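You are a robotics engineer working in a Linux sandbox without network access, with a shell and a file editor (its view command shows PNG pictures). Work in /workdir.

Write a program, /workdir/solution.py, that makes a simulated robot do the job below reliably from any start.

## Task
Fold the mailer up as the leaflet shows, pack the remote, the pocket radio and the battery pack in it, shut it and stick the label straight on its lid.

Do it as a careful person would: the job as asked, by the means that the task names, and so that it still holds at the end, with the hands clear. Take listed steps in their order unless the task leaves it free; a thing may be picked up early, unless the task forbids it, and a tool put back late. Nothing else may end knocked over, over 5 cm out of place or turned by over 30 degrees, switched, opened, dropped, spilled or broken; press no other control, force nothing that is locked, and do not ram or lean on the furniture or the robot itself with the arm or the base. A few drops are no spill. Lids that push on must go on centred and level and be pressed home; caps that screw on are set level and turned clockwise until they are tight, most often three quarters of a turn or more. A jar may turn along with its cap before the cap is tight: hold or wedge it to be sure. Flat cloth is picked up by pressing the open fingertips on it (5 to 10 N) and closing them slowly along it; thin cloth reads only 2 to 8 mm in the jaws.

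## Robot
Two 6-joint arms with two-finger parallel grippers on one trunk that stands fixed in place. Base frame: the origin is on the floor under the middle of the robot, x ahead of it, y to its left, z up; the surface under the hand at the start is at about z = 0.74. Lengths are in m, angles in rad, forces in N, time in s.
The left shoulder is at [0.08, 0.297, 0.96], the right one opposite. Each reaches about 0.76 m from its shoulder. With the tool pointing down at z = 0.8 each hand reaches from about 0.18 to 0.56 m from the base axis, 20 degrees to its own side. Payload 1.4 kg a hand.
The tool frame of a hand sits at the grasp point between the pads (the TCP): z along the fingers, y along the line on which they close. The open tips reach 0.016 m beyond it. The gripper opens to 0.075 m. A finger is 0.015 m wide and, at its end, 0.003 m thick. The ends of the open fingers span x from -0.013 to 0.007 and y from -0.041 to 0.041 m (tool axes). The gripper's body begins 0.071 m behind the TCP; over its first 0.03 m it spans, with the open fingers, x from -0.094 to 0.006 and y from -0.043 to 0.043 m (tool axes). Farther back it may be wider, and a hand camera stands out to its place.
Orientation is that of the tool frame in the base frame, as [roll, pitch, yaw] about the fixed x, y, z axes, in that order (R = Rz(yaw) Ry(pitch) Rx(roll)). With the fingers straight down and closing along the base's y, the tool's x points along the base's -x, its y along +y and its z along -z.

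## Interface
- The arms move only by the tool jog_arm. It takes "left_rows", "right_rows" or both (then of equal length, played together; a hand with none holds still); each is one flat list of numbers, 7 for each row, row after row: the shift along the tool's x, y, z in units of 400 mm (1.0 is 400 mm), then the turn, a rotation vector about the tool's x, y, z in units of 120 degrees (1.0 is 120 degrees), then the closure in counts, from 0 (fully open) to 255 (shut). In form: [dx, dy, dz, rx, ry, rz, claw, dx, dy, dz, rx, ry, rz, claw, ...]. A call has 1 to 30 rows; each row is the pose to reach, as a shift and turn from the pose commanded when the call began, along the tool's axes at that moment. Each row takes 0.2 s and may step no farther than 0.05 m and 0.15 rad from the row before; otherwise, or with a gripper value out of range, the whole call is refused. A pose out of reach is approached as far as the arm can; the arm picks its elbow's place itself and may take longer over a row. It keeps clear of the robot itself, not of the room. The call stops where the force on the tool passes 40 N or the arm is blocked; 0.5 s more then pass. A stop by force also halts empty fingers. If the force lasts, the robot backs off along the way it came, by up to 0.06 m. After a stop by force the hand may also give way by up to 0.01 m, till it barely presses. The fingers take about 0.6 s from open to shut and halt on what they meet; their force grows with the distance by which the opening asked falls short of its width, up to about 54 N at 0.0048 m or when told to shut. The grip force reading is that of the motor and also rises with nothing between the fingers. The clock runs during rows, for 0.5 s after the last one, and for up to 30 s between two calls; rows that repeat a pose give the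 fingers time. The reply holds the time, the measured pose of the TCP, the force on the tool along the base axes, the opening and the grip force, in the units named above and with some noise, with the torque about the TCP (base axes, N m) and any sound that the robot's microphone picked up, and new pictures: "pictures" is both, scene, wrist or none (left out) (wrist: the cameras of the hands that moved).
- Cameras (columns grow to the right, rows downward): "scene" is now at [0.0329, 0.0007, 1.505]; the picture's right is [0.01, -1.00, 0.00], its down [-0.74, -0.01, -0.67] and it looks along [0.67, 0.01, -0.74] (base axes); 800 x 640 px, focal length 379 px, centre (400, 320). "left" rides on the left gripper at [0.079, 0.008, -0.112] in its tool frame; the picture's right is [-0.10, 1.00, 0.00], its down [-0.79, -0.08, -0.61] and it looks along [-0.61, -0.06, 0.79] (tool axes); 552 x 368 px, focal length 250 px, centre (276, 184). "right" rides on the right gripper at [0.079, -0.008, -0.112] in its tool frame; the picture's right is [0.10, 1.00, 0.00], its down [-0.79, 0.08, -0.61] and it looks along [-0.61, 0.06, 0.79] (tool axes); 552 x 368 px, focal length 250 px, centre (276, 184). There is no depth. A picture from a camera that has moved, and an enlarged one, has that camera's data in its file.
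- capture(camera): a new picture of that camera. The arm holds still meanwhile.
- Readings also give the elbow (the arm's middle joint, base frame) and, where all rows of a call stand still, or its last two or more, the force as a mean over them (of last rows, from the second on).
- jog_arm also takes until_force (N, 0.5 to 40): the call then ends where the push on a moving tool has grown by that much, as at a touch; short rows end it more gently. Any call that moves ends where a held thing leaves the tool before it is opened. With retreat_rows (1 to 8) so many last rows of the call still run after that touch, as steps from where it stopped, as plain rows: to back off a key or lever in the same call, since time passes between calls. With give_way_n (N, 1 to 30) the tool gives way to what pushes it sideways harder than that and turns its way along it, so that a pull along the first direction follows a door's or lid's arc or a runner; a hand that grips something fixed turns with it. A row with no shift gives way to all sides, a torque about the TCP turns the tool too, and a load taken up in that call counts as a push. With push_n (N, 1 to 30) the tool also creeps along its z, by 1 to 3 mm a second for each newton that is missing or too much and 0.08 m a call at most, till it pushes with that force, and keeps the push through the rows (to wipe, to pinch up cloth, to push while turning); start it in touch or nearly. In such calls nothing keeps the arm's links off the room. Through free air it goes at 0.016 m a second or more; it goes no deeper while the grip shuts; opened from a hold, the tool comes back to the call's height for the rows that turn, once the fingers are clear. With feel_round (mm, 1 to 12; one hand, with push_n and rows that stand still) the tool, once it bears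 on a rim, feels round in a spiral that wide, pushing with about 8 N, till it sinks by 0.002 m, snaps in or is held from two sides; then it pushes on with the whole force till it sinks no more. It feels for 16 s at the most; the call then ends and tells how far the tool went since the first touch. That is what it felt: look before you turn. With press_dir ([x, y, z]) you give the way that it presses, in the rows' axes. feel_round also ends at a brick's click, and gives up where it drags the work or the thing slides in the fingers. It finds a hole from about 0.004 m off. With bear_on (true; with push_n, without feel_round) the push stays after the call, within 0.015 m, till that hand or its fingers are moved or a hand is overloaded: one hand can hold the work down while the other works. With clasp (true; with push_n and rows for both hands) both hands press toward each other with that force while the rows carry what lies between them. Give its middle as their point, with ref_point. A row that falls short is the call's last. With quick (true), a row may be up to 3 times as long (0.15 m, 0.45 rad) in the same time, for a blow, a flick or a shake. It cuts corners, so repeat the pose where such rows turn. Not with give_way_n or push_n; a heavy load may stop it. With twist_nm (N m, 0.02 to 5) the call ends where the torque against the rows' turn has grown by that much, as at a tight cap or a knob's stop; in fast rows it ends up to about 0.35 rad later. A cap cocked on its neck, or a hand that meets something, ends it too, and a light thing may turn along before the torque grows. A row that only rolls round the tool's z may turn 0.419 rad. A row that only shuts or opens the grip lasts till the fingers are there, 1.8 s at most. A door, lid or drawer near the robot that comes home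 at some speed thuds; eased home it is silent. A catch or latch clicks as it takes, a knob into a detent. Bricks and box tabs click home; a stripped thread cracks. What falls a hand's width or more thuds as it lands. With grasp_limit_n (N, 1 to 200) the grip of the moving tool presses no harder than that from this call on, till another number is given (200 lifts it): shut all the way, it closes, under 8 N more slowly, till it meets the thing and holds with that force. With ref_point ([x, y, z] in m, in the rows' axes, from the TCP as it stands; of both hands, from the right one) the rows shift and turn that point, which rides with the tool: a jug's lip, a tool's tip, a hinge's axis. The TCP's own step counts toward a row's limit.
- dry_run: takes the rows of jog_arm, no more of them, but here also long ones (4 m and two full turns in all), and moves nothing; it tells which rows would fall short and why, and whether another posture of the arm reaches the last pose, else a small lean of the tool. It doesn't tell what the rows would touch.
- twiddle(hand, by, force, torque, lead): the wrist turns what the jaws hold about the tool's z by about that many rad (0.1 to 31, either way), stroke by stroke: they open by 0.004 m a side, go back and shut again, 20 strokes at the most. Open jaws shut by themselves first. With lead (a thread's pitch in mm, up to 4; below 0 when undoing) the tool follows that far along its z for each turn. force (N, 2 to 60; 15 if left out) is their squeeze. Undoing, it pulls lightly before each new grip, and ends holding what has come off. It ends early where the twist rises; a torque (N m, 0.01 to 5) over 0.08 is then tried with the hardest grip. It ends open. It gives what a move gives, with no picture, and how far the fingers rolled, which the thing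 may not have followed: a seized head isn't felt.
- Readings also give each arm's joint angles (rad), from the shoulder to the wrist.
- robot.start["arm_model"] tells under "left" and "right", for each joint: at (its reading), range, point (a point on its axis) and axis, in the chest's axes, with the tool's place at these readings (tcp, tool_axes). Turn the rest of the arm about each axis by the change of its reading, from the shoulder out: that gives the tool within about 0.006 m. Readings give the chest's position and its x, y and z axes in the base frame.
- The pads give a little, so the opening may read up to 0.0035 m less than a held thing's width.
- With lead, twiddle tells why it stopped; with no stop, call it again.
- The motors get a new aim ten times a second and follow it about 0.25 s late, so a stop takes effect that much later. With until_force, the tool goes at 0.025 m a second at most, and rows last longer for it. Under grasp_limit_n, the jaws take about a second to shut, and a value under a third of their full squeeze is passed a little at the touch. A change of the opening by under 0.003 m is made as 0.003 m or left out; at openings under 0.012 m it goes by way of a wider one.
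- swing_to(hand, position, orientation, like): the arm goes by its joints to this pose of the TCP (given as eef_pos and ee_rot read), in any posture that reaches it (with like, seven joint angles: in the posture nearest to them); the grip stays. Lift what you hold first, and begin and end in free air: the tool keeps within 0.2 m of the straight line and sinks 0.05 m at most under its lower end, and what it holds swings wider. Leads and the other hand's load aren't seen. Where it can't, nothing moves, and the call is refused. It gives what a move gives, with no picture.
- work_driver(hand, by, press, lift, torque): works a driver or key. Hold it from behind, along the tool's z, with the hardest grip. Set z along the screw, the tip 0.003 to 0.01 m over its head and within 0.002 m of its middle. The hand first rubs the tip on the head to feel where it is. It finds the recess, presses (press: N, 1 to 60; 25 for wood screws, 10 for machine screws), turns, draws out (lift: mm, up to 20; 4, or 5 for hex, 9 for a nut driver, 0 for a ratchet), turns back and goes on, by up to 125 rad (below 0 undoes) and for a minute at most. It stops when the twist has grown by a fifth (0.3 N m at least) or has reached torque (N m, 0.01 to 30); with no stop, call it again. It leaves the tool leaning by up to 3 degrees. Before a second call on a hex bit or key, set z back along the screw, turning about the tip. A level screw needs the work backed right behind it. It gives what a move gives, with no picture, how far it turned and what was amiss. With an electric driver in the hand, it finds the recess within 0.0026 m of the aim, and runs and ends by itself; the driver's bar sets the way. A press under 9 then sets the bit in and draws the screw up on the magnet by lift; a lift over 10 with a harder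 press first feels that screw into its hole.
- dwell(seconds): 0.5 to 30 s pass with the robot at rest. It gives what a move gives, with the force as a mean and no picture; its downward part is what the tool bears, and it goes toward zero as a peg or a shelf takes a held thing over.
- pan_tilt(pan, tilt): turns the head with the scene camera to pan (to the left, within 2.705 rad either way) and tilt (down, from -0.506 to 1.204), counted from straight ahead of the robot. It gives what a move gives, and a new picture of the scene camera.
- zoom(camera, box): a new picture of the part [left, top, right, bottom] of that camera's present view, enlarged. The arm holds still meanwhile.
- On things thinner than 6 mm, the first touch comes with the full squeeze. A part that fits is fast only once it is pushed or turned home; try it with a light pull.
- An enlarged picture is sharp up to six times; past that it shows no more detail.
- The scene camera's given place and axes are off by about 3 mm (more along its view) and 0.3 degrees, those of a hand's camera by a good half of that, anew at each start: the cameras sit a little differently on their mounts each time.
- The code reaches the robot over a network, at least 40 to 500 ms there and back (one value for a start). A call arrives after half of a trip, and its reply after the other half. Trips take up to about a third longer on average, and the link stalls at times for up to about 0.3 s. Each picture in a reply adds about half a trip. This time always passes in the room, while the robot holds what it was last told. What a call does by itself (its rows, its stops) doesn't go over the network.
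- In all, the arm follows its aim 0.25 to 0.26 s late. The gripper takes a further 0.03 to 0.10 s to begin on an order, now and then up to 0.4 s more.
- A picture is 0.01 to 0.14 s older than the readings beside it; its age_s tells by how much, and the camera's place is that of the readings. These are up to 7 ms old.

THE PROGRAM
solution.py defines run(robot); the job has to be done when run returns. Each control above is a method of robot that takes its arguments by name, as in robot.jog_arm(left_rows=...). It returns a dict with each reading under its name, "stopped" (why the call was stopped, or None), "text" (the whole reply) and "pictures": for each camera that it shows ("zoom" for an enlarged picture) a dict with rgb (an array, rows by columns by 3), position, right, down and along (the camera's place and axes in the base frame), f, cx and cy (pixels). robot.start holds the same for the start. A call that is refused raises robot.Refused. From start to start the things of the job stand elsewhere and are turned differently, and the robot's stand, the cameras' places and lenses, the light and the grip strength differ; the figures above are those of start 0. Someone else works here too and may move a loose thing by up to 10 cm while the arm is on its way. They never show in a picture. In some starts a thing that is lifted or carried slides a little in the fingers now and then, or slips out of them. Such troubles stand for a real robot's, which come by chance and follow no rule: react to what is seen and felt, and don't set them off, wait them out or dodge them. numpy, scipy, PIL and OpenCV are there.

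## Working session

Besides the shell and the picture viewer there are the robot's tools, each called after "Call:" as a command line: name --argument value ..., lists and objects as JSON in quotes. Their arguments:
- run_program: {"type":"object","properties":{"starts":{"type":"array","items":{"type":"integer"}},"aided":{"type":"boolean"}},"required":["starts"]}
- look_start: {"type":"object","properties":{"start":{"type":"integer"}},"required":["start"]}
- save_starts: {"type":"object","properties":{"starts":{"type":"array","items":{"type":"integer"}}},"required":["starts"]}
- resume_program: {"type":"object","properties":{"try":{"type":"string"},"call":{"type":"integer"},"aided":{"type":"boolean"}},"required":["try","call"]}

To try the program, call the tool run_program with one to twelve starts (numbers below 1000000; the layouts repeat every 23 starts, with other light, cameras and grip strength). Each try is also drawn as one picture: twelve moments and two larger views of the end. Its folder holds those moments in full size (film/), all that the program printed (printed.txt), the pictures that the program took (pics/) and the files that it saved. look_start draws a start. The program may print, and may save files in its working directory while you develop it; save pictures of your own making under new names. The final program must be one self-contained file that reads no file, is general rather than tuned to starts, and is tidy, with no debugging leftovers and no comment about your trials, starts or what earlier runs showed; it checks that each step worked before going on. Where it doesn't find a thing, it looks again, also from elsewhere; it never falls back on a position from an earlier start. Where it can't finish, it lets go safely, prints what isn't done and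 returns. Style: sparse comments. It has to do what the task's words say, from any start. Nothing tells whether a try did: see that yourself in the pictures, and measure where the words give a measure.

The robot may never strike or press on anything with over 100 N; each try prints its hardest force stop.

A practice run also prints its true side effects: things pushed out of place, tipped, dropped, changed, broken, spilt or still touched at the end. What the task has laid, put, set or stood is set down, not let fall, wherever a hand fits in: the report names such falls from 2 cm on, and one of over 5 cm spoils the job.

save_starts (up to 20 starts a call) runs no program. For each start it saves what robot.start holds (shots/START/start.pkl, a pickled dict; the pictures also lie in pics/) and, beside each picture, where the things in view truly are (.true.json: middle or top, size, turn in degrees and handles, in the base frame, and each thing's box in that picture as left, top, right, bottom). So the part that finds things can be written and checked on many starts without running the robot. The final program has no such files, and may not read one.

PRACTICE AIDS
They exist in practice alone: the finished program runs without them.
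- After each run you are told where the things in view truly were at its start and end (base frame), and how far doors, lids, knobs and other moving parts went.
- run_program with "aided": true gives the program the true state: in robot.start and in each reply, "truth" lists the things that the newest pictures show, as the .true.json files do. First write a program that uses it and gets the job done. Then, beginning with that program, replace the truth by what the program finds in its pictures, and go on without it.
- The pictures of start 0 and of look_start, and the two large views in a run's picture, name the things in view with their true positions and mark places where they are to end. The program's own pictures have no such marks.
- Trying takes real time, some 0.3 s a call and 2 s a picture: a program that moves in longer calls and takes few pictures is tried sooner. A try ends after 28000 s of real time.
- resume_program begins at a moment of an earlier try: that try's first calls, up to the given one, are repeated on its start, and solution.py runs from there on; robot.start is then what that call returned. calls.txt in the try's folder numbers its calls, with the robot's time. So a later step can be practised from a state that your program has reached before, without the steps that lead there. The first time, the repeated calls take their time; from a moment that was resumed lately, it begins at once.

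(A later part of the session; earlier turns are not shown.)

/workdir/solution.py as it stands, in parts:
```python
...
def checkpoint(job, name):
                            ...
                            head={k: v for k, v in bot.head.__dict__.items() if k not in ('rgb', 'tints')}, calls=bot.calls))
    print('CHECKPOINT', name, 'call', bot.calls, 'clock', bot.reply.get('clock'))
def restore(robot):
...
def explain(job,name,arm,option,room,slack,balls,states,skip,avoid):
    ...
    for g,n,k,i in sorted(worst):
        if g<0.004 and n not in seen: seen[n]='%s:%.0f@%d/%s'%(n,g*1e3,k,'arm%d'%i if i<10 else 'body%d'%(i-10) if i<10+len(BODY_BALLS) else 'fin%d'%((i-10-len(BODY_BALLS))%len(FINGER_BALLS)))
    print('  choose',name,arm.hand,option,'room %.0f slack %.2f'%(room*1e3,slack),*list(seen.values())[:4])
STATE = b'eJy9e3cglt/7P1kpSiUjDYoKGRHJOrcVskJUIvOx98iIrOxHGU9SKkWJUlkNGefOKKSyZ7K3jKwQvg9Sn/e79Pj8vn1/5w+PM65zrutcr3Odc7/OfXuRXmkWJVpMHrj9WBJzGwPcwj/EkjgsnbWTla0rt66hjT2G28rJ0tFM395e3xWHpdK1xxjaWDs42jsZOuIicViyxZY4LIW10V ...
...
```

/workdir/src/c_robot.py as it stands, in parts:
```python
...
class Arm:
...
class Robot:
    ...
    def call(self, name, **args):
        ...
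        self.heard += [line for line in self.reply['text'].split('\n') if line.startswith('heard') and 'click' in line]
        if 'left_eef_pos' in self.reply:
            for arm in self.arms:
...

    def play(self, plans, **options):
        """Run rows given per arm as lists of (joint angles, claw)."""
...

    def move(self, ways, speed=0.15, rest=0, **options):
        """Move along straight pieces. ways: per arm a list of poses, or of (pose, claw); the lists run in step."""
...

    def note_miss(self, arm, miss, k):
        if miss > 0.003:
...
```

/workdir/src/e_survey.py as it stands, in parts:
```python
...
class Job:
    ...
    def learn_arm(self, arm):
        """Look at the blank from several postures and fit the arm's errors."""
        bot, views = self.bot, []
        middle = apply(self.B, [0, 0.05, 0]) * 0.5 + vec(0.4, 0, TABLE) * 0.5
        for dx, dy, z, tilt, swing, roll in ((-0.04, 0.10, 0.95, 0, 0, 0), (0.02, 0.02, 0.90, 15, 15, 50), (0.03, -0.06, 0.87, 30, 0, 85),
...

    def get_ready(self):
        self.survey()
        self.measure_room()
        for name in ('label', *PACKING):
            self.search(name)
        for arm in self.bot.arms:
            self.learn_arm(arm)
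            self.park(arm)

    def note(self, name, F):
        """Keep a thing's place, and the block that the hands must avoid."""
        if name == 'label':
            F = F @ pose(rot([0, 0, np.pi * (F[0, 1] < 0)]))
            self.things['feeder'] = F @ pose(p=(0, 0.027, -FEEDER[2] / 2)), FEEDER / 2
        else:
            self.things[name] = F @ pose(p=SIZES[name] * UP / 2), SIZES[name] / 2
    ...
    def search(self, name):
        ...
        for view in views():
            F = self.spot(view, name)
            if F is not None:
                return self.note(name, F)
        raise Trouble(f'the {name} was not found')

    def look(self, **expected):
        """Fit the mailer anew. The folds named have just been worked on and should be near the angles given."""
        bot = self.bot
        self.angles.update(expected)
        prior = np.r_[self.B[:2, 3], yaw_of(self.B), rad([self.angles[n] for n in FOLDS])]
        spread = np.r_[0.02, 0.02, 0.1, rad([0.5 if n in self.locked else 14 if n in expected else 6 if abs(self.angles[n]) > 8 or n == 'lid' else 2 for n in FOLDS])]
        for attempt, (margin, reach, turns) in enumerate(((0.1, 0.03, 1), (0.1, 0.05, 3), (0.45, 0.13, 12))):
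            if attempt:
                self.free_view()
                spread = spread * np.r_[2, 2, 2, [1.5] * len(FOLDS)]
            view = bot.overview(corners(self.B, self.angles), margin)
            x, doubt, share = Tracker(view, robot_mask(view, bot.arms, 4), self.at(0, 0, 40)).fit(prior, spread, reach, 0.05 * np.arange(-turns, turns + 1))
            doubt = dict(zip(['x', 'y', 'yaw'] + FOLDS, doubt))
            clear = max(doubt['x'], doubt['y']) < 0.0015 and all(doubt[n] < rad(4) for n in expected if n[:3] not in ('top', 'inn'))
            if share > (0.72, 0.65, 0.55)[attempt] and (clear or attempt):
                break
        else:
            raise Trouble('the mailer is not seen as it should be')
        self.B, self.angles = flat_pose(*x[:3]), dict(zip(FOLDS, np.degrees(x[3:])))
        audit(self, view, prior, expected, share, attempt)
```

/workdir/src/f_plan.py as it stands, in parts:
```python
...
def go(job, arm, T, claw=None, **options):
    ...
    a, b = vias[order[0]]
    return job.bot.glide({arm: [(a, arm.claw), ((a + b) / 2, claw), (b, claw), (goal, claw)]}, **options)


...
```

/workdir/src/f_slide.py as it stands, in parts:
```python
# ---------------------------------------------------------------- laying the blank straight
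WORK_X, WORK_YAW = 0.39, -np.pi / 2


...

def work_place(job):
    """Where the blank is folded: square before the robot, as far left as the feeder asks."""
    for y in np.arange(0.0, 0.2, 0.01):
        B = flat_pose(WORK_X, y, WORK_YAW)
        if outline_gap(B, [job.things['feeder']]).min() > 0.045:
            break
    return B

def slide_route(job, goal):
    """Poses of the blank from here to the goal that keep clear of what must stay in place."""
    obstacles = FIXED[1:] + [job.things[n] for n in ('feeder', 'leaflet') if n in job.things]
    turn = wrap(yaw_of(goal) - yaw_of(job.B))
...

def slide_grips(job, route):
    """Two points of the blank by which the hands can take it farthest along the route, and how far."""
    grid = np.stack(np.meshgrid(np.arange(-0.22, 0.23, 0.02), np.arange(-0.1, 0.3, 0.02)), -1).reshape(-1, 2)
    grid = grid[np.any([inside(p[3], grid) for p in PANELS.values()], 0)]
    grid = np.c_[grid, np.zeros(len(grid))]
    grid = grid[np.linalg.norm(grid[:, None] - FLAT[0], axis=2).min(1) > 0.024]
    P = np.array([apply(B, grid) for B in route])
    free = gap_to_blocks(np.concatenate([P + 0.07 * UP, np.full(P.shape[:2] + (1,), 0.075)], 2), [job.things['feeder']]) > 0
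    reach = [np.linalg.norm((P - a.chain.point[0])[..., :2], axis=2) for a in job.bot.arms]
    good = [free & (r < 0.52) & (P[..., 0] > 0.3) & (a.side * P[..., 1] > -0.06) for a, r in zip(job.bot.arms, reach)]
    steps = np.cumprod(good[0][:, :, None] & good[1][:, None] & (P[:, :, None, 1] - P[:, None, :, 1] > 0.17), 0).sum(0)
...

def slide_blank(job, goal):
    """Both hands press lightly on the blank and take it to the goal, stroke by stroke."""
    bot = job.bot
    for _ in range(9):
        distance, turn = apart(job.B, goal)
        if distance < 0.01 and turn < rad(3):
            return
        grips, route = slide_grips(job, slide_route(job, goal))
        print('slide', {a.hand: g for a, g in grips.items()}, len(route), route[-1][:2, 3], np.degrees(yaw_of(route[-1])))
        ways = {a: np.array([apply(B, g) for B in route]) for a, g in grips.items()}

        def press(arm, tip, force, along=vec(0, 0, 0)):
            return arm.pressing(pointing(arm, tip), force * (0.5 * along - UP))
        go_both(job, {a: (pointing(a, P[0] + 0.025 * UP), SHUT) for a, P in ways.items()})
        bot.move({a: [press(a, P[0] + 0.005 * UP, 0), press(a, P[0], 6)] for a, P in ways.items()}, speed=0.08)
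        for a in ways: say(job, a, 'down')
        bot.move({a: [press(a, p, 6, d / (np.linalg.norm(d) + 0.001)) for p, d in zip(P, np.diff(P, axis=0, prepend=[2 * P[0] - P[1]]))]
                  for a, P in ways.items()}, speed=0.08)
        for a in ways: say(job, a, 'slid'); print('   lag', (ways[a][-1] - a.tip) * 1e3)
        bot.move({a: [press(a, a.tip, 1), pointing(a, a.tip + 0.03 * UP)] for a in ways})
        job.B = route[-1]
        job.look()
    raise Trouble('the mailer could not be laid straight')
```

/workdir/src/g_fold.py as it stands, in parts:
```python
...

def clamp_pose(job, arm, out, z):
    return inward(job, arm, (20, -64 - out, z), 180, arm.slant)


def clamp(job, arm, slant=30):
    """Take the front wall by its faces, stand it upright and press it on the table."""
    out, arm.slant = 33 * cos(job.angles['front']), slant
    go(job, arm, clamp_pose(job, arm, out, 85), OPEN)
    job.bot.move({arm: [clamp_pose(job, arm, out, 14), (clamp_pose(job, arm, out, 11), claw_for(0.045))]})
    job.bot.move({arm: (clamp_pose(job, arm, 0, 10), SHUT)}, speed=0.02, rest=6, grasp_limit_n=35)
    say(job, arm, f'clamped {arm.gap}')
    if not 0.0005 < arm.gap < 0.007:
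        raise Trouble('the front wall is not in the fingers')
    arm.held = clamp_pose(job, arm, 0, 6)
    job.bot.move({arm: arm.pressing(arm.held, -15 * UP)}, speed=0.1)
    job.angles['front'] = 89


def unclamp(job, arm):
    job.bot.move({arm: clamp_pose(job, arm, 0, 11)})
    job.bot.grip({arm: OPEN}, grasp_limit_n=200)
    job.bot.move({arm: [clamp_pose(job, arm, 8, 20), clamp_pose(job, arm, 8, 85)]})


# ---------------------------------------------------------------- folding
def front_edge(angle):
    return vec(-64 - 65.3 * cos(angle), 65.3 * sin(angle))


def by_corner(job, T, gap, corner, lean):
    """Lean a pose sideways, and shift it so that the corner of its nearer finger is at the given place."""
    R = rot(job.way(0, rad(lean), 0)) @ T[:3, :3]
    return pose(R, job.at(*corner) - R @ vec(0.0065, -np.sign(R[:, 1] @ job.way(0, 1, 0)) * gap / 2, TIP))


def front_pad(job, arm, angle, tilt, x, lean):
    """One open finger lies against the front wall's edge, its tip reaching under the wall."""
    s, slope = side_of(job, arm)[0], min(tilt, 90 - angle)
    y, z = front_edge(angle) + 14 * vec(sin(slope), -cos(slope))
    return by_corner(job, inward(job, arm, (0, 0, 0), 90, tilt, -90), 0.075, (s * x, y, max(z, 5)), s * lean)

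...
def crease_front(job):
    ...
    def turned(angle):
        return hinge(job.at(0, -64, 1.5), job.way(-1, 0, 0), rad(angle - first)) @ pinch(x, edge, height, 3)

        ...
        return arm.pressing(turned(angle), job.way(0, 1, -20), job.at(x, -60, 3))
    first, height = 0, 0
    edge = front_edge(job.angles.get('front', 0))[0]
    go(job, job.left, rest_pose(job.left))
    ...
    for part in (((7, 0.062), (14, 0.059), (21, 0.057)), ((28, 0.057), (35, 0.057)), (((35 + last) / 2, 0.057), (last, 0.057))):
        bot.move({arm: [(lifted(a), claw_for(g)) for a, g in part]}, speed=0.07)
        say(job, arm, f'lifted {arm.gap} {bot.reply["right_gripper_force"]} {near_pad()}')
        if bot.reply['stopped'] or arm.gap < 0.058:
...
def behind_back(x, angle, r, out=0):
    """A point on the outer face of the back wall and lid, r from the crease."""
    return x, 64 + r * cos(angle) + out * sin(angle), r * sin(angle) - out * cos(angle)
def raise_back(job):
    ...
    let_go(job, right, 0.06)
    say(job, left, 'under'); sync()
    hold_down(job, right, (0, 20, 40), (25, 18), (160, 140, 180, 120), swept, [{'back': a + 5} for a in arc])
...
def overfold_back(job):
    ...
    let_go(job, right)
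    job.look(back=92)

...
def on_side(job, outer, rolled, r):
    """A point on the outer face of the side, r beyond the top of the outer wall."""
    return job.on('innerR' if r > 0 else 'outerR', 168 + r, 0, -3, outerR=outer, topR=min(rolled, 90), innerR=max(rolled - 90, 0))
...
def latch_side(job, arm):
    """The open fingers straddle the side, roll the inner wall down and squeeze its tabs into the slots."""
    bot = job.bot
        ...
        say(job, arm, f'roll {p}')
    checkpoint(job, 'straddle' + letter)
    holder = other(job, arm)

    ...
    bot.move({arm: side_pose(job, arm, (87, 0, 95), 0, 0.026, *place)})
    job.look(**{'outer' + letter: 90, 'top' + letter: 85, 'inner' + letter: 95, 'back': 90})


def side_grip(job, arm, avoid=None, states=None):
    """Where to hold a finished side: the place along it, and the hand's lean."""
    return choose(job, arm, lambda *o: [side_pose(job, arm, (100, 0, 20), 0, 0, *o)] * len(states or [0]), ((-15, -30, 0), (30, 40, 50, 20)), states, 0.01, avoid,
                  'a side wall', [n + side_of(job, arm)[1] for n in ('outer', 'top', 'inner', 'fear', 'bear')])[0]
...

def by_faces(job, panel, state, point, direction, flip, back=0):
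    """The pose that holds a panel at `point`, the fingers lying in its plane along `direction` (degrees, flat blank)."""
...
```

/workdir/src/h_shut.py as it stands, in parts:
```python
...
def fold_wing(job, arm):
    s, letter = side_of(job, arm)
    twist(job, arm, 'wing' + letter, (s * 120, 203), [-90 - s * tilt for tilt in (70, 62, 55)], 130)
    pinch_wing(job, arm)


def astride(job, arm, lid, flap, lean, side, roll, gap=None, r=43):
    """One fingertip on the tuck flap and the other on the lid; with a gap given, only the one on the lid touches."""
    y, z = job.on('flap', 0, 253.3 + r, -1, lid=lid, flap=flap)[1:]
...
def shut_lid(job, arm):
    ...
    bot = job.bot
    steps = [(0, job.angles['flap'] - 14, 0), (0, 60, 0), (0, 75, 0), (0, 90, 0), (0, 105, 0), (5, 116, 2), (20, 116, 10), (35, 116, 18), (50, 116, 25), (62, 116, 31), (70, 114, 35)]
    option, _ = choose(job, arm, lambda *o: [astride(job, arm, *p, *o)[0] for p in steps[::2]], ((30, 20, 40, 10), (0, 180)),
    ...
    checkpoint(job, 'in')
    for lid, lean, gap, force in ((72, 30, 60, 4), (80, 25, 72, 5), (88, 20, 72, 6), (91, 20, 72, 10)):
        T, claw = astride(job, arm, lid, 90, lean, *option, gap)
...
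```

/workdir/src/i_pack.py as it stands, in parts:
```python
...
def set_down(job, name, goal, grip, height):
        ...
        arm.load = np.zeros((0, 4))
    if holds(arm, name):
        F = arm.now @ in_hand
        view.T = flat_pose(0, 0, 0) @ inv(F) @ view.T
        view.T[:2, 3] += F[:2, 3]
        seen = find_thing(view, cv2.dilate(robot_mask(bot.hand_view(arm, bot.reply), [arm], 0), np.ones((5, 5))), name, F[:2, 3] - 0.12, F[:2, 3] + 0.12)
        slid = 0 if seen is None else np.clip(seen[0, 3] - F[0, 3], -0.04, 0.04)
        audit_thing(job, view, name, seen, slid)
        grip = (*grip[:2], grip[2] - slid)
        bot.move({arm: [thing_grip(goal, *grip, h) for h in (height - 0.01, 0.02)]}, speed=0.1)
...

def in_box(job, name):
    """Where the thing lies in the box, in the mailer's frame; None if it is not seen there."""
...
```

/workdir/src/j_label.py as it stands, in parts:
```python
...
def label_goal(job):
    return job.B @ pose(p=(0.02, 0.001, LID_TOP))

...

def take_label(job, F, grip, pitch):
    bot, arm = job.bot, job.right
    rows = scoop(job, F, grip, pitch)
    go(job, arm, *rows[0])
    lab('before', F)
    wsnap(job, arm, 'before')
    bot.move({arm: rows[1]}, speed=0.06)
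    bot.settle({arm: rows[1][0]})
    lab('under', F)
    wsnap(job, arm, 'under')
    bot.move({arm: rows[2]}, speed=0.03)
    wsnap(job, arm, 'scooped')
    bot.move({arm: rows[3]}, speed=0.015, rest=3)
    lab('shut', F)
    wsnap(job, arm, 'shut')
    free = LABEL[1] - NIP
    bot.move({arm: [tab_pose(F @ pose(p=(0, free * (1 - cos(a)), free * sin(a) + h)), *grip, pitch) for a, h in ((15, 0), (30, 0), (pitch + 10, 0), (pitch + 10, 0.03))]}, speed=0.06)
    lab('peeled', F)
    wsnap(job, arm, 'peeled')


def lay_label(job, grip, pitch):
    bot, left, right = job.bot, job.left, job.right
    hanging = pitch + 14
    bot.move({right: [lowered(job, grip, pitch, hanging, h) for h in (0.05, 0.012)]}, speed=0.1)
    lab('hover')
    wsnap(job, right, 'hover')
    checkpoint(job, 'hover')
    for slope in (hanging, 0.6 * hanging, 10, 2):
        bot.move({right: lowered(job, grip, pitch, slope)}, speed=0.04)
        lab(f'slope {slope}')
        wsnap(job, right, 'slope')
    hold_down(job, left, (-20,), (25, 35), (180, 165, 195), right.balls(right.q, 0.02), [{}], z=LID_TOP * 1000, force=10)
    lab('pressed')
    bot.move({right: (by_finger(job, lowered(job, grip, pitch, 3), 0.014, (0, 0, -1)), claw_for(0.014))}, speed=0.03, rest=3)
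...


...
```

```bash
cd /workdir; cat > tmp/t70.py <<'E'
exec(open('/workdir/tmp/lib.py').read())
ck=pickle.load(open('runs/047_start5/ck_shut.pkl','rb'))
arms=[mk(Arm,a) for a in ck['arms']]
for a,c in zip(arms,ck['chains']): a.chain=mk(Chain,c); a.load=np.zeros((0,4))
job=mk(Job,dict(B=flat_pose(0.39,0,-np.pi/2),angles={},left=arms[0],right=arms[1]))
L=job.left
def low(T,gap,name):
    q,m=L.joints_for(T,L.chain.at); b=L.balls(q,gap); P=apply(inv(job.B),b[:,:3])*1e3; r=b[:,3]*1e3
    print(name,round(float(m),4),[(round(p[0]),round(p[1]),round(p[2]-k),round(k)) for p,k in zip(P,r) if p[2]-k<32])
for y,l in ((-15,12),(-25,20),(-35,28)): low(side_pose(job,L,(260,0,16),58,0,y,l),0,'under')
for az in (25,35): low(by_finger(job, job.tool(behind_back(-175, 2, 150), az, 60, -90), 0.075, (0, 0, -1)),0.075,'pad')
E
python3 tmp/t70.py
```

```text
under 0.0 [(-360, -14, 27, 16), (-263, -13, 16, 4), (-263, -19, 15, 4), (-271, -4, 24, 4), (-271, -20, 21, 4), (-282, -7, 31, 5), (-282, -21, 28, 5), (-264, -12, 14, 4), (-264, -19, 13, 4), (-273, -3, 20, 4), (-273, -19, 17, 4), (-286, 8, 28, 5), (-286, -6, 25, 5), (-286, -20, 22, 5), (-301, 1, 30, 8), (-301, -19, 26, 8), (-320, -16, 29, 11)]
under 0.0 [(-360, -27, 27, 16), (-263, -23, 17, 4), (-263, -29, 14, 4), (-271, -16, 25, 4), (-271, -31, 20, 4), (-282, -34, 27, 5), (-264, -22, 14, 4), (-264, -29, 12, 4), (-273, -15, 21, 4), (-273, -30, 16, 4), (-286, -4, 31, 5), (-286, -18, 26, 5), (-286, -31, 21, 5), (-301, -12, 32, 8), (-301, -31, 25, 8), (-320, -29, 28, 11)]
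under 0.0 [(-360, -41, 26, 16), (-375, -145, 17, 22), (-263, -34, 17, 4), (-263, -40, 14, 4), (-271, -28, 27, 4), (-271, -42, 19, 4), (-282, -46, 26, 5), (-264, -33, 15, 4), (-264, -38, 12, 4), (-273, -26, 23, 4), (-273, -40, 15, 4), (-286, -30, 27, 5), (-286, -43, 20, 5), (-301, -43, 24, 8), (-320, -42, 27, 11)]
pad 0.0 [(-180, 215, 2, 4), (-177, 209, 2, 4), (-193, 220, 6, 4), (-186, 206, 6, 4), (-210, 226, 11, 5), (-204, 214, 11, 5), (-198, 201, 11, 5), (-229, 232, 14, 8), (-221, 214, 14, 8), (-213, 196, 14, 8), (-253, 238, 15, 11), (-243, 216, 15, 11), (-232, 192, 15, 11), (-278, 250, 20, 13), (-264, 219, 20, 13), (-249, 186, 20, 13)]
pad 0.0001 [(-180, 214, 2, 4), (-176, 209, 2, 4), (-193, 217, 6, 4), (-184, 204, 6, 4), (-211, 220, 11, 5), (-203, 209, 11, 5), (-195, 197, 11, 5), (-231, 222, 14, 8), (-221, 206, 14, 8), (-209, 190, 14, 8), (-256, 224, 15, 11), (-242, 204, 15, 11), (-227, 182, 15, 11), (-283, 231, 20, 13), (-263, 203, 20, 13), (-243, 174, 20, 13)]
```

```bash
cd /workdir; cp -r src tmp/src_v2; python3 - <<'E'
import re
def sub(f,a,b,n=1):
    s=open(f).read(); assert s.count(a)>=1,(f,a); s=s.replace(a,b) if n==0 else s.replace(a,b,n); open(f,'w').write(s)
def cut(f,start,end,new=''):
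    s=open(f).read(); i=s.index(start); j=s.index(end,i) if end else len(s); open(f,'w').write(s[:i]+new+s[j:])
# ---- robot
f='src/c_robot.py'
cut(f,'    def play(self','    def move(self','''    def play(self, plans, pictures='none', heed_slips=False, **options):
        """Run rows given per arm as lists of (joint angles, claw)."""
        count = max(len(p) for p in plans.values())
        size = -(-count // -(-count // 30))
        for first in range(0, count, size):
            args = {}
            for arm, plan in plans.items():
                rows, origin = [], inv(arm.order)
                for i in range(first, min(count, first + size)):
                    q, arm.claw = plan[min(i, len(plan) - 1)]
                    arm.lead = np.clip(arm.lead + (q - arm.aim_q) / 0.004, -1, 1)
                    arm.aim_q, arm.order = q, arm.chain.frames(q + LAG * arm.lead)[0]
                    D = origin @ arm.order
                    rows += [*(D[:3, 3] / 0.4), *(rotvec(D[:3, :3]) / rad(120)), arm.claw]
                args[arm.hand + '_rows'] = [float(r) for r in rows]
            reply = self.call('jog_arm', pictures=pictures if first + size >= count else 'none', **args, **options)
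            if reply['stopped']:
                aims = {a: [(a.aim_q, a.claw)] for a in self.arms}
                for arm in self.arms:
                    arm.aim_q, arm.order, arm.lead = arm.q, arm.chain.frames(arm.q)[0], np.zeros(6)
                if 'held thing left' not in reply['stopped']:
                    raise Trouble('a hand met something')
                if heed_slips:
                    return reply
                row = first + int(reply['stopped'].split()[3])
                rest = {a: p[min(row, len(p) - 1):] for a, p in plans.items()}
                self.glide({**aims, **{a: p[:1] for a, p in rest.items()}})
                return self.play(rest, pictures, **options)
            short = [a for a in plans if a.hand + ' hand out of reach' in reply['text']]
            for arm in short:
                self.swing(arm, arm.q)
            if short:
                break
        return reply

''')
# ---- survey
f='src/e_survey.py'
sub(f,"        bot, views = self.bot, []\n","        bot, views, arm.sights = self.bot, [], []\n")
cut(f,'    def get_ready','    def note','''    def get_ready(self):
        self.survey()
        self.measure_room()
        for name in ('label', *PACKING):
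            self.search(name)
        for arm in self.bot.arms:
            B = self.B
            self.learn_arm(arm)
            self.park(arm)
            self.look()
            if max(np.divide(apart(B, self.B), (0.004, 0.02))) > 1:
                raise Trouble('the mailer has moved')
            self.B = B

''')
cut(f,'    def look(self',None,'''    def look(self, **expected):
        """Fit the mailer anew. The folds named have just been worked on and should be near the angles given."""
        bot = self.bot
        doubts = {n: 6 if abs(a) > 8 or n == 'lid' else 2 for n, a in self.angles.items()}
        doubts.update({n: 0.5 for n in self.locked})
        doubts.update({n: max(14, abs(a - self.angles[n]) / 3) for n, a in expected.items()})
        self.angles.update(expected)
        prior = np.r_[self.B[:2, 3], yaw_of(self.B), rad([self.angles[n] for n in FOLDS])]
        spread = np.r_[0.02, 0.02, 0.1, rad([doubts[n] for n in FOLDS])]
        for attempt, (margin, reach, turns) in enumerate(((0.1, 0.03, 1), (0.15, 0.06, 5), (0.45, 0.13, 12))):
            if attempt:
                self.free_view()
                spread = spread * np.r_[2, 2, 2, [1.4] * len(FOLDS)]
            view = bot.overview(corners(self.B, self.angles), margin)
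            x, doubt, share = Tracker(view, robot_mask(view, bot.arms, 4), self.at(0, 0, 40)).fit(prior, spread, reach, 0.05 * np.arange(-turns, turns + 1))
            doubt = dict(zip(['x', 'y', 'yaw'] + FOLDS, doubt))
            clear = max(doubt['x'], doubt['y']) < 0.0015 and all(doubt[n] < rad(4) for n in expected if n[:3] not in ('top', 'inn'))
            audit(self, view, prior, spread, x, expected, share, clear, attempt)
            if share > (0.72, 0.65, 0.55)[attempt] and (clear or attempt):
                self.B, self.angles = flat_pose(*x[:3]), dict(zip(FOLDS, np.degrees(x[3:])))
                return
        raise Trouble('the mailer is not seen as it should be')
''')
sub(f,"""            F = self.spot(view, name)
""","""            F = self.spot(view, name)
            audit_thing(self, view, name, F)
""")
# ---- plan
f='src/f_plan.py'
sub(f,"""    return job.bot.glide({arm: [(a, arm.claw), ((a + b) / 2, claw), (b, claw), (goal, claw)]}, **options)
""","""    reply = job.bot.glide({arm: [(a, arm.claw), ((a + b) / 2, claw), (b, claw), (goal, claw)]}, **options)
    if apart(arm.now, T)[0] > 0.025:
        raise Trouble(f'the {arm.hand} hand did not arrive')
    return reply
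""")
# ---- slide
f='src/f_slide.py'
sub(f,"WORK_X, WORK_YAW = 0.39, -np.pi / 2\n","""def station(job, y):
    \"\"\"The mailer's pose square before the robot.\"\"\"
    return flat_pose(max(0.39, job.low[0] + 0.145), y, -np.pi / 2)
""")
cut(f,'def work_place','def slide_route','''def work_place(job):
    """Where the blank is folded: as far left as the feeder asks."""
    return next((B for B in (station(job, y) for y in np.arange(0.0, 0.2, 0.01)) if outline_gap(B, [job.things['feeder']]).min() > 0.045), station(job, 0.2))


''')
sub(f,"FIXED[1:] + [job.things[n] for n in ('feeder', 'leaflet') if n in job.things]","FIXED[1:] + [job.things[n] for n in ('feeder', 'leaflet', 'wall')]")
sub(f,"""    grid = np.stack(np.meshgrid(np.arange(-0.22, 0.23, 0.02), np.arange(-0.1, 0.3, 0.02)), -1).reshape(-1, 2)
    grid = grid[np.any([inside(p[3], grid) for p in PANELS.values()], 0)]
    grid = np.c_[grid, np.zeros(len(grid))]
    grid = grid[np.linalg.norm(grid[:, None] - FLAT[0], axis=2).min(1) > 0.024]
""","    grid = inner_points()\n")
sub(f,"def slide_grips","""def inner_points():
    grid = np.stack(np.meshgrid(np.arange(-0.22, 0.23, 0.02), np.arange(-0.1, 0.3, 0.02)), -1).reshape(-1, 2)
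    grid = grid[np.any([inside(p[3], grid) for p in PANELS.values()], 0)]
    grid = np.c_[grid, np.zeros(len(grid))]
    return grid[np.linalg.norm(grid[:, None] - FLAT[0], axis=2).min(1) > 0.024]


def slide_grips""")
sub(f,"(P[..., 0] > 0.3)","(P[..., 0] > max(0.29, job.low[0] + 0.025))")
cut(f,'def slide_blank',None,'''def slide_blank(job, goal):
    """Both hands press lightly on the blank and take it to the goal, stroke by stroke."""
    bot = job.bot

    def press(arm, tip, force, along=vec(0, 0, 0)):
        return arm.pressing(pointing(arm, tip), force * (0.5 * along - UP))
    for _ in range(12):
        distance, turn = apart(job.B, goal)
        if distance < 0.012 and turn < rad(3.5):
            return
        grips, route = slide_grips(job, slide_route(job, goal)[:7])
        print('slide', {a.hand: g for a, g in grips.items()}, len(route), route[-1][:2, 3], np.degrees(yaw_of(route[-1])))
        ways = {a: np.array([apply(B, g) for B in route]) for a, g in grips.items()}
        # The card creeps under the fingertips, so they go a little farther than it is to.
        ways = {a: np.vstack([P, P[-1] + (P[-1] - P[-2]) * min(1, 0.006 / (np.linalg.norm(P[-1] - P[-2]) + 1e-6))]) for a, P in ways.items()}
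        go_both(job, {a: (pointing(a, P[0] + 0.025 * UP), SHUT) for a, P in ways.items()})
        bot.move({a: [press(a, P[0] + 0.005 * UP, 0), press(a, P[0], 6)] for a, P in ways.items()}, speed=0.08)
        for a in ways: say(job, a, 'down')
        bot.move({a: [press(a, p, 6, d / (np.linalg.norm(d) + 0.001)) for p, d in zip(P, np.diff(P, axis=0, prepend=[2 * P[0] - P[1]]))]
                  for a, P in ways.items()}, speed=0.08)
        for a in ways: say(job, a, f'slid lag {(ways[a][-1] - a.tip) * 1e3}')
        bot.move({a: [press(a, a.tip, 1), pointing(a, a.tip + 0.03 * UP)] for a in ways})
        job.B = blend(job.B, route[-1], 0.9)
        job.look()
    raise Trouble('the mailer could not be laid straight')
''')
# ---- fold
f='src/g_fold.py'
cut(f,'def clamp_pose','# ---------------------------------------------------------------- folding','''def clamp_pose(job, arm, out, z):
    """Once the box stands, the fingers stay above what lies in it."""
    return inward(job, arm, (20, -64 - out, max(z, 24 + z / 2) if 'front' in job.locked else z), 180, 42 if 'front' in job.locked else 30)


def clamp(job, arm):
    """Take the front wall by its faces, stand it upright and press it on the table."""
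    out, gap = (0, 0.026) if 'front' in job.locked else (33 * cos(job.angles['front']), 0.075)
    go(job, arm, clamp_pose(job, arm, out, 85), claw_for(gap))
    job.bot.move({arm: [clamp_pose(job, arm, out, 14), (clamp_pose(job, arm, out, 11), claw_for(min(gap, 0.045)))]})
    job.bot.move({arm: (clamp_pose(job, arm, 0, 10), SHUT)}, speed=0.02, rest=6, grasp_limit_n=35)
    say(job, arm, f'clamped {arm.gap}')
    if not 0.0005 < arm.gap < 0.007:
        raise Trouble('the front wall is not in the fingers')
    arm.held, job.holder = shifted(clamp_pose(job, arm, 0, 10), -0.004 * UP), arm
    job.bot.move({arm: arm.pressing(arm.held, -15 * UP)}, speed=0.1)
    job.angles['front'] = 89


def unclamp(job, arm):
    out, gap = (0, 0.026) if 'front' in job.locked else (8, 0.075)
    job.bot.move({arm: shifted(arm.held, 0.005 * UP)})
    job.bot.grip({arm: claw_for(gap)}, grasp_limit_n=200)
    job.holder = None
    job.bot.move({arm: [clamp_pose(job, arm, out, 20), clamp_pose(job, arm, out, 85)]})


def hold_with(job, arm):
    """Have this hand, or none, hold the mailer."""
    if job.holder is arm:
        return
    job.free_view()
    if job.holder:
        unclamp(job, job.holder)
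        job.free_view()
        job.look()
    if arm:
        clamp(job, arm)
        job.look()


def carry(job, arm, goal):
    """A hand takes the box to a new place and presses it down there."""
    for _ in range(3):
        if max(np.divide(apart(job.B, goal), (0.015, 0.06))) < 1:
            return
        hold_with(job, arm)
        job.free_view()
        step = goal @ inv(job.B)
        way = [shifted(T, 0.008 * UP) for T in (arm.held, step @ arm.held)]
        arm.held, job.B = step @ arm.held, goal
        job.bot.move({arm: way + [arm.held]}, speed=0.1)
        if arm.gap < 0.0005:
            raise Trouble('the mailer slipped out of the fingers')
        job.bot.move({arm: arm.pressing(arm.held, -14 * UP)}, speed=0.1)
        say(job, arm, 'carried')
        job.look()


''')
cut(f,'def side_grip','def by_faces')
sub(f,"rad(angle - first)) @ pinch(x, edge, height, 3)","rad(angle)) @ pinch(x, edge, 0, 3)")
sub(f,"    first, height = 0, 0\n","")
sub(f,"bot.move({arm: [(lifted(a), claw_for(g)) for a, g in part]}, speed=0.07)","bot.move({arm: [(lifted(a), claw_for(g)) for a, g in part]}, speed=0.07, heed_slips=True)")
sub(f,"say(job, left, 'under'); sync()","say(job, left, 'under')")
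sub(f,"    job.look(back=92)","    job.look(back=92, bearL=-30, bearR=-30)")
sub(f,"    checkpoint(job, 'straddle' + letter)\n","")
sub(f,"""    job.look(**{'outer' + letter: 90, 'top' + letter: 85, 'inner' + letter: 95, 'back': 90})
""","""    job.look(**{'outer' + letter: 90, 'top' + letter: 85, 'inner' + letter: 95, 'back': 90})
    if job.angles['outer' + letter] > 84:
        latched = {n + letter: a for n, a in (('outer', 90), ('top', 85), ('inner', 95), ('fear', 90), ('bear', 90))}
        job.angles.update(latched, front=90, back=90)
        job.locked.update(latched, ['front', 'back'] * bool(job.locked))
""")
# ---- shut
f='src/h_shut.py'
sub(f,"gap=None, r=43","gap=None, r=38")
cut(f,"    steps = [(0, job.angles['flap']","    for lid, lean, gap, force in","""    steps = [(0, job.angles['flap'] - 14, 0), (0, 60, 0), (0, 78, 0), (2, 96, 0), (6, 112, 0), (14, 122, 3), (26, 122, 8), (38, 122, 14),
             (48, 122, 20), (56, 122, 26), (62, 122, 31), (68, 120, 36)]
    option, _ = choose(job, arm, lambda *o: [astride(job, arm, *p, *o)[0] for p in steps[::2]], ((30, 20, 40, 10), (0, 180)),
                       [{'lid': p[0], 'flap': p[1]} for p in steps[::2]], 0.045, None, 'the lid', ['lid', 'flap'])
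    go(job, arm, *astride(job, arm, *steps[0], *option))
    trim = np.zeros(3)
    for lid, flap, lean in steps[1:]:
        T, claw = astride(job, arm, lid, flap, lean, *option)
        along, across = np.interp(flap, (50, 85), (2, 4)), 5 * min(1, lid / 20)
        force = job.way(0, along * sin(lid) - across * cos(lid), -along * cos(lid) - across * sin(lid))
        bot.move({arm: (shifted(arm.pressing(T, force), trim), claw)}, speed=0.08)
        trim = np.clip(trim + 0.6 * (apply(T, [0, 0, TIP]) - arm.tip), -0.015, 0.015)
        say(job, arm, f'tuck {lid} {flap} {arm.gap} want {(apply(inv(job.B) @ T, [0, 0, TIP]) * 1e3).round(0)}')
""")
# ---- pack
f='src/i_pack.py'
cut(f,"    if holds(arm, name):\n        F = arm.now @ in_hand","        grip = (*grip","""    if holds(arm, name):
        mask = robot_mask(view, [arm], 3)
        view.T = flat_pose(0.4, 0, 0) @ inv(arm.now @ in_hand) @ view.T
        seen = find_thing(view, mask, name, (0.28, -0.1), (0.52, 0.1))
        slid = 0 if seen is None else np.clip(seen[0, 3] - 0.4, -0.04, 0.04)
        audit_thing(job, view, name, seen, slid)
""")
cut(f,"def in_box",None,'''def packed(job, name):
    return (abs(apply(inv(job.B), job.places[name][:3, 3])[:2]) < (0.09, 0.06)).all()


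def seek_in_box(job, name):
    view = job.bot.overview(corners(job.B, job.angles))
    mask = robot_mask(view, job.bot.arms)
    fill_hull(mask, view, apply(panel_frames(job.B, job.angles)['front'], PLATES[1]), 1)
    F = find_thing(view, mask, name, job.B[:2, 3] - 0.12, job.B[:2, 3] + 0.12, z=TABLE + CARD)
    audit_thing(job, view, name, F)
    return F is not None and job.note(name, F) is not None


def pack(job, name):
    x, y, lean = PACKING[name]
    hold_with(job, None)
    for _ in range(6):
        job.search(name)
        if packed(job, name):
            return
        goal = job.B @ pose(rot([rad(lean), 0, 0]), (x / 1000, y / 1000, CARD + SIZES[name][1] / 2 * abs(sin(lean))))
        grip = take(job, name, goal)
        if grip:
            set_down(job, name, goal, grip, 0.095)
        job.free_view()
        job.look()
        if grip and seek_in_box(job, name) and packed(job, name):
            return
    raise Trouble(f'the {name} is not in the mailer')
''')
# ---- label
f='src/j_label.py'
cut(f,"def take_label",None,'''def take_label(job, F, grip, pitch):
    bot, arm = job.bot, job.right
    rows = scoop(job, F, grip, pitch)
    view = bot.hand_view(arm, go(job, arm, *rows[0], pictures='wrist'))
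    seen = job.spot(view, 'label', F[:3, 3])
    audit_thing(job, view, 'label', seen)
    if seen is not None and np.linalg.norm(seen[:3, 3] - F[:3, 3]) > 0.02:
        raise Trouble('the label has moved')
    bot.move({arm: rows[1]}, speed=0.06)
    bot.settle({arm: rows[1][0]})
    bot.move({arm: rows[2]}, speed=0.03)
    bot.move({arm: rows[3]}, speed=0.015, rest=3, grasp_limit_n=200)
    lab(job, 'shut', F)
    free = LABEL[1] - NIP
    bot.move({arm: [tab_pose(F @ pose(p=(0, free * (1 - cos(a)), free * sin(a) + h)), *grip, pitch) for a, h in ((15, 0), (30, 0), (pitch + 10, 0), (pitch + 10, 0.03))]}, speed=0.06)
    lab(job, 'peeled', F)


def lay_label(job, grip, pitch):
    bot, left, right = job.bot, job.left, job.right
    hanging = pitch + 14
    bot.move({right: [lowered(job, grip, pitch, hanging, h) for h in (0.05, 0.012)]}, speed=0.1)
    lab(job, 'hover')
    bot.move({right: [lowered(job, grip, pitch, slope) for slope in (hanging, 0.6 * hanging, 10, 2)]}, speed=0.04)
    hold_down(job, left, (-20,), (25, 35), (180, 165, 195), right.balls(right.q, 0.02), [{}], z=LID_TOP * 1000, force=10)
    bot.move({right: (by_finger(job, lowered(job, grip, pitch, 3), 0.014, (0, 0, -1)), claw_for(0.014))}, speed=0.03, rest=3)
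    bot.move({right: [shifted(right.aim, job.way(0, -out, 0.1 * out)) for out in (0.008, 0.038)]}, speed=0.04)
    lab(job, 'out')
    let_go(job, left)


def press_label(job):
    """Dab the label down, along its middle and then along its edges."""
    arm = job.right

    def tip(y, z, force=0):
        return arm.pressing(inward(job, arm, (20, y, LID_TOP * 1000 + z), 90, 12, 0), -force * UP)
    job.free_view()
    for gap, ys in ((0, range(13, -53, -13)), (0, (26, 39, 52)), (0.052, range(52, -53, -26))):
        go(job, arm, tip(ys[0], 15), claw_for(gap))
        job.bot.move({arm: [row for y in ys for row in (tip(y, 8), tip(y, 0), tip(y, 0, 7), tip(y, 0, 7.1), tip(y, 0), tip(y, 10))]}, speed=0.1)
        lab(job, 'dabbed')
    job.free_view()


def stick_label(job):
    hold_with(job, None)
    F = job.search('label')
    grip, taking, laying = label_grip(job, F)
    take_label(job, F, grip, taking)
    lay_label(job, grip, laying)
    press_label(job)
    job.look()
    view = job.bot.overview(corners(job.B, job.angles), 0.3)
    seen = job.spot(view, 'label', job.B[:3, 3], TABLE + LID_TOP)
    audit_thing(job, view, 'label', seen)
    if seen is None or apart(seen, label_goal(job))[0] > 0.04:
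        raise Trouble('the label is not on the lid')
''')
sub(f,"(0.02, 0.001, LID_TOP)","(0.02, 0.003, LID_TOP)")
E
cat > src/k_run.py <<'E'


# ---------------------------------------------------------------- the job
def balls_at(B, points, radius):
    return np.c_[apply(B, points), np.broadcast_to(radius, len(points))]


def place_for_right_side(job):
    """The first place left of the work place where the right hand can pass the feeder."""
    B = job.B
    try:
        for y in np.arange(job.work[1, 3], 0.24, 0.02):
            job.B = station(job, y)
            under = np.array([side_pose(job, job.right, (260, 0, 16), 58, 0, *place) for place in ((-15, 12), (-25, 20), (-35, 28))])
            balls = job.right.balls(job.right.joints_for(under, job.right.chain.at)[0], 0)
            if (gap_to_blocks(balls, [job.things['feeder']]) - np.maximum(ROOM, 0)).min(1).max() > 0.012:
                break
        return job.B
    finally:
        job.B = B


def make_room(job):
    """Choose where to work, move away what lies there, and slide the blank there."""
    job.work = work_place(job)
    job.aside, job.home = place_for_right_side(job), station(job, max(0.05, job.work[1, 3] - 0.05))
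    blank = np.vstack([FLAT[0][::3], inner_points()[::2]])
    left_hand = np.array([(-185, 210, 0), (-220, 212, 0), (-260, 215, 0), (-270, -20, 0), (-295, -20, 0)]) / 1000
    box = blank[(abs(blank[:, 0]) < 0.17) & (abs(blank[:, 1]) < 0.1)]
    route = slide_route(job, job.work)
    busy = [balls_at(B, blank, min(0.022, 0.008 * k)) for k, B in enumerate(route)]
    busy += [balls_at(job.work, left_hand, vec(28, 38, 48, 32, 32) / 1000), balls_at(job.aside, box, 0.025), balls_at(job.home, box, 0.025)]
    print('places', job.work[:2, 3], job.aside[:2, 3], job.home[:2, 3])
    clear_away(job, np.vstack(busy))
    slide_blank(job, job.work)


def steps(job):
    """What is to be done, the hand that holds the box meanwhile, the action, and the least angles that it must leave."""
    left, right = job.bot.arms

    def ears(arm, letter):
        return [('fold an ear in', other(job, arm), (fold_ear, arm, kind), {kind + letter: 62}) for kind in ('fear', 'bear')]
    return [
        ('find the things', None, (Job.get_ready,), {}),
        ('lay the mailer straight', None, (make_room,), {}),
        ('crease the front wall', None, (crease_front,), {'front': 17}),
        ('crease the back wall', None, (raise_back,), {'back': 30}),
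        ('raise the front wall', None, (raise_front, left), {'front': 62}),
        ('raise the back wall', None, (overfold_back,), {'back': 80}),
        ('lean the lid back', right, (lean_back, left, 'back', 66, 1), {}),
        *ears(left, 'L'),
        ('raise the left side', right, (crease_side, left), {'outerL': 35, 'topL': 25}),
        ('make room on the right', left, (lambda job: carry(job, left, job.aside),), {}),
        *ears(right, 'R'),
        ('raise the right side', left, (crease_side, right), {'outerR': 35, 'topR': 25}),
        ('bring the box back', left, (lambda job: carry(job, left, job.home),), {}),
        ('stand the back wall up', left, (stand_back, right), {}),
        ('lock the right side', left, (latch_side, right), {'outerR': 85}),
        ('lock the left side', right, (latch_side, left), {'outerL': 85}),
        *[('pack the ' + name, None, (pack, name), {}) for name in PACKING],
        ('fold the left wing', right, (fold_wing, left), {'wingL': 78}),
        ('fold the tuck flap', left, (fold_flap, right), {}),
        ('fold the right wing', left, (fold_wing, right), {'wingR': 78}),
        ('shut the lid', None, (shut_lid, right), {'lid': 86}),
        ('stick the label on', None, (stick_label,), {})]


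def withdraw(job):
    """Let go, draw the hands back along their fingers and park them."""
    job.holder = None
    for arm in job.bot.arms:
        if apart(arm.now, rest_pose(arm))[0] > 0.05:
            job.bot.move({arm: arm.now})
            job.bot.grip({arm: claw_for(arm.gap + 0.016)}, grasp_limit_n=200)
            job.bot.move({arm: arm.true(arm.joints_for(shifted(arm.now, -0.06 * arm.now[:3, 2]), arm.q)[0])}, speed=0.08)
    job.free_view()


def insist(job, what, holder, action, least):
    """Do a step until a look shows that it has worked."""
    lack, lost = np.inf, False
    for _ in range(4):
        try:
            if lost:
                withdraw(job)
                if job.B is not None and action[0] is not Job.get_ready:
                    job.look(**{n: job.angles[n] for n in least})
            lost = True
            hold_with(job, holder)
            action[0](job, *action[1:])
            lack, lost = max([a - job.angles[n] for n, a in least.items()], default=0), False
            if lack <= 0:
                return
            print(f'{what}: {lack:.0f} degrees short')
        except (Trouble, job.bot.robot.Refused) as trouble:
            print(f'{what}: {trouble}')
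    if lost or lack > 8:
        raise Trouble(what)


def run(robot):
    job = Job(robot)
    todo = steps(job)
    try:
        while todo:
            insist(job, *todo[0])
            del todo[0]
    except Trouble:
        print('Not done: ' + ', '.join(step[0] for step in todo))
    try:
        withdraw(job)
    except (Trouble, robot.Refused) as trouble:
        print(f'The hands are not parked: {trouble}')
E
cat >> src/h_shut.py <<'E'
E
python3 - <<'E'
f='/workdir/src/h_shut.py'; s=open(f).read()
s=s.replace("def astride(","""def fold_flap(job, arm):
    twist(job, arm, 'flap', (30, 282), (-135, -120, -150), 100)


def astride(""")
s=s.replace("""    twist(job, arm, 'wing' + letter, (s * 120, 203), [-90 - s * tilt for tilt in (70, 62, 55)], 130)
""","""    if job.angles['wing' + letter] < 50:
        twist(job, arm, 'wing' + letter, (s * 120, 203), [-90 - s * tilt for tilt in (70, 62, 55)], 130)
""")
open(f,'w').write(s)
E
cat > src/x_dev.py <<'E'


import pickle as _pickle, base64 as _b64, zlib as _zlib, time as _time, traceback as _tb
from PIL import Image as _Image
np.set_printoptions(precision=4, suppress=True, linewidth=200)
def save(name, obj):
    _pickle.dump(obj, open(name + '.pkl', 'wb'))
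def savepic(name, pic):
    _Image.fromarray(pic['rgb'] if isinstance(pic, dict) else pic).save(name + '.png')
def _plain(o):
    return {k: v for k, v in o.__dict__.items() if k not in ('robot', 'bot', 'left', 'right', 'arms', 'chain', 'reply', 'head', 'holder', 'rgb', 'tints')}
def _state(job):
    bot = job.bot
    return dict(job=_plain(job), holder=job.holder and job.holder.hand, bot=_plain(bot), arms=[_plain(a) for a in bot.arms], chains=[a.chain.__dict__ for a in bot.arms],
                head=_plain(bot.head), calls=bot.calls)
def checkpoint(job, name):
    save(f'ck_{name}', _state(job))
    print('CHECKPOINT', name, 'call', job.bot.calls, 'clock', _log[-1]['clock'] if _log else 0, 'real %.0f' % (_time.time() - _t0), flush=True)
def restore(robot, d=None):
    d = d or _pickle.loads(_zlib.decompress(_b64.b64decode(STATE)))
    def make(cls, dd):
        o = cls.__new__(cls); o.__dict__.update(dd); return o
    job = make(Job, d['job']); bot = job.bot = make(Robot, d['bot']); bot.robot = robot
    bot.arms = tuple(make(Arm, a) for a in d['arms']); bot.left, bot.right = job.left, job.right = bot.arms
    for a, c in zip(bot.arms, d['chains']): a.chain = make(Chain, c)
    bot.head = make(View, d['head']); bot.reply = robot and robot.start
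    job.holder = d.get('holder') and getattr(job, d['holder'])
    return job
NAMES = {'front wall': 'front', 'back wall': 'back', 'lid': 'lid', 'tuck flap': 'flap'}
for _s, _S in (('left', 'L'), ('right', 'R')):
    for _a, _b in (('front ear', 'fear'), ('back ear', 'bear'), ('lid wing', 'wing'), ('outer wall', 'outer'), ('wall top', 'top'), ('inner wall', 'inner')): NAMES[_s + ' ' + _a] = _b + _S
def truth(reply):
    return {t['name'].replace('mailer ', '').replace('pocket ', ''): t for t in reply.get('truth') or []}
def angles_of(reply):
    return {NAMES[n]: t['now'] for n, t in truth(reply).items() if n in NAMES and 'now' in t}
_t0, _log, _shots, _said = _time.time(), [], [], {}
_call = Robot.call
def _logged(self, name, **args):
    r = _call(self, name, **args)
    if 'left_eef_pos' in r:
        _log.append(dict(n=self.calls, name=name, clock=r.get('clock'), truth=r.get('truth'), stopped=r['stopped'], text=r['text'][-200:],
                         **{a.hand: dict(q=a.q, order=a.order, aim_q=a.aim_q, F=a.force, gap=a.gap, grip=r[a.hand + '_gripper_force']) for a in self.arms}))
    return r
Robot.call = _logged
def news(reply):
    """the true angles that changed since they were last printed"""
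    out = {n: round(a) for n, a in angles_of(reply).items() if abs(a - _said.get(n, 0)) > 2.5}
    _said.update(out)
    return ' '.join(f'{n}={a}' for n, a in out.items())
def _box(reply):
    m = truth(reply).get('mailer')
    return '(%.0f %.0f %.0f%s)' % (m['centre'][0] * 1e3, m['centre'][1] * 1e3, m['yaw'], ' t%d' % m['tilt'] if m['tilt'] else '') if m else ''
def _f(v):
    return '[' + ' '.join('%.0f' % x for x in v) + ']'
def say(job, a, tag, point=(0, 0, TIP)):
    r = job.bot.reply; at = lambda T: _f(apply(inv(job.B) @ T, point) * 1e3)
    print(job.bot.calls, tag, a.hand[0], at(a.now), 'aim', at(a.aim), 'F', _f(a.force @ job.B[:3, :3]), _box(r), news(r))
def _shot(im, name):
    out = np.zeros((288, 360, 3), np.uint8); h = round(360 * im.shape[0] / im.shape[1])
    out[:h] = cv2.resize(im, (360, h), interpolation=cv2.INTER_AREA)[:288]
    cv2.putText(out, name, (4, 18), 0, 0.55, (255, 255, 0), 2)
    _shots.append(out)
    k = (len(_shots) - 1) // 16
    S = _shots[16 * k:]; S = S + [0 * out] * (-len(S) % 4)
    cv2.imwrite(f'sheet{k}.jpg', np.vstack([np.hstack(S[i:i + 4]) for i in range(0, len(S), 4)])[..., ::-1])
def _keep(job, view, **more):
    cv2.imwrite(f'v{job.bot.calls}.png', view.rgb[..., ::-1])
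    save(f'v{job.bot.calls}', dict(view=_plain(view), truth=job.bot.reply.get('truth'), state=_state(job), **more))
def audit(job, view, prior, spread, x, expected, share, clear, attempt):
    r = job.bot.reply; m = truth(r).get('mailer'); true = angles_of(r); est = dict(zip(FOLDS, np.degrees(x[3:])))
    err = _f([(x[0] - m['centre'][0]) * 1e3, (x[1] - m['centre'][1]) * 1e3, wrap(np.degrees(x[2]) - m['yaw'], 360)]) if m else ''
    bad = ' '.join(f'{n}:{est[n]:.0f}/{true.get(n, np.nan):.0f}' for n in FOLDS if n in expected or abs(est[n] - true.get(n, est[n])) > 6)
    print(job.bot.calls, f'LOOK{len(_shots)} try {attempt} share {share:.2f}', '' if clear else 'unclear', 'at', _f([x[0] * 1e3, x[1] * 1e3, np.degrees(x[2])]), 'moved', _f((x - prior)[:3] * [1e3, 1e3, 57.3]), 'err', err, bad, '|', news(r))
    im = view.rgb.copy()
    for T, plate in zip(panel_frames(flat_pose(*x[:3]), est).values(), PLATES):
        cv2.polylines(im, [view.project(apply(T, plate[1::2])).round().astype(np.int32)], True, (0, 255, 0), 1)
    _shot(im, f'{len(_shots)} @{job.bot.calls} ' + ' '.join(expected)); _keep(job, view, prior=prior, spread=spread, x=x, expected=expected)
def audit_thing(job, view, name, F, slid=None):
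    t = truth(job.bot.reply).get(name); im = view.rgb.copy()
    if F is not None:
        cv2.polylines(im, [view.project(apply(F, block_corners(SIZES[name])[:4])).round().astype(np.int32)], True, (0, 255, 0), 1)
    print(job.bot.calls, f'THING{len(_shots)}', name, None if F is None else _f([*F[:2, 3] * 1e3, np.degrees(yaw_of(F))]), 'true', t and (_f([*np.array(t['centre']) * 1e3, t['yaw'], t['tilt']])), '' if slid is None else 'slid %.0f' % (slid * 1e3))
    _shot(im, f'{len(_shots)} @{job.bot.calls} {name}'); _keep(job, view, name=name, F=F)
def peek(job, name, p=(0, 50, 60), s=0.2):
    v = job.bot.overview(apply(job.B, [vec(*p) / 1000 + s * vec(a, b, 0) for a in (-1, 1) for b in (-1, 1)]), 0.0)
    _shot(v.rgb, f'{len(_shots)} @{job.bot.calls} {name}'); _keep(job, v)
    print(job.bot.calls, f'PEEK{len(_shots) - 1}', name, _box(job.bot.reply), news(job.bot.reply))
def lab(job, tag, F=None):
    peek(job, tag, (20, 0, 75) if F is None else apply(inv(job.B), F[:3, 3]) * 1000, 0.11); t = truth(job.bot.reply).get('label', {})
    print('   label', [t.get(k) for k in ('centre', 'yaw', 'tilt', 'foot_top_z')], job.right.gap)
def explain(job, name, arm, option, room, slack, balls, states, skip, avoid):
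    names = ['table', 'stand'] + [n for n in job.things if n not in skip] + [n for n in PANELS if n not in skip for _ in range(1 + n.startswith('wing'))]
    worst = []
    for k, state in enumerate(states or [None] * len(balls)):
        for n, b in zip(names, blocks(job, state, skip)):
            g = gap_to_blocks(balls[k], [b]) - ROOM; worst.append((g.min(), n, k, g.argmin()))
    if avoid is not None:
        g = gap_to_balls(balls, avoid) - 0.012; k, i = np.unravel_index(g.argmin(), g.shape); worst.append((g.min(), 'arm', k, i))
    seen = {}
    for g, n, k, i in sorted(worst):
        if g < 0.002 and n not in seen: seen[n] = '%s:%.0f@%d/%s' % (n, g * 1e3, k, 'arm%d' % i if i < 10 else 'body%d' % (i - 10) if i < 10 + len(BODY_BALLS) else 'fin%d' % ((i - 10 - len(BODY_BALLS)) % len(FINGER_BALLS)))
    print('  choose', name, arm.hand[0], [round(float(o), 3) for o in option], 'room %.0f slack %.2f' % (room * 1e3, slack), *list(seen.values())[:4])
def dev_run(robot, first=0, last=99, job=None):
    job = job or (restore(robot) if first else Job(robot))
    try:
        for k, step in list(enumerate(steps(job)))[first:last]:
            print(f'== STEP {k} {step[0]}')
            insist(job, *step)
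            checkpoint(job, k + 1)
        if last >= len(steps(job)): withdraw(job); print('ALL DONE')
    except Trouble as t:
        print('GAVE UP', t)
    except Exception:
        print('CRASH', _tb.format_exc()[-900:])
    finally:
        save('log', _log)
    return job
E
echo 'def run(robot):
    dev_run(robot)' > tmp/full.py; python3 build.py tmp/full.py; python3 -c "
import pickle
d=pickle.load(open('shots/0/start.pkl','rb')); print(d.keys())"
```

```text
dict_keys(['stopped', 'text', 'clock', 'left_eef_pos', 'left_ee_rot', 'left_wrist_force', 'left_ft_torque', 'left_finger_gap', 'left_gripper_force', 'left_joint angles', 'left_elbow', 'right_eef_pos', 'right_ee_rot', 'right_wrist_force', 'right_ft_torque', 'right_finger_gap', 'right_gripper_force', 'right_joint angles', 'right_elbow', 'chest position', 'chest axes', 'head pan, tilt', 'pictures', 'arm_model'])
```

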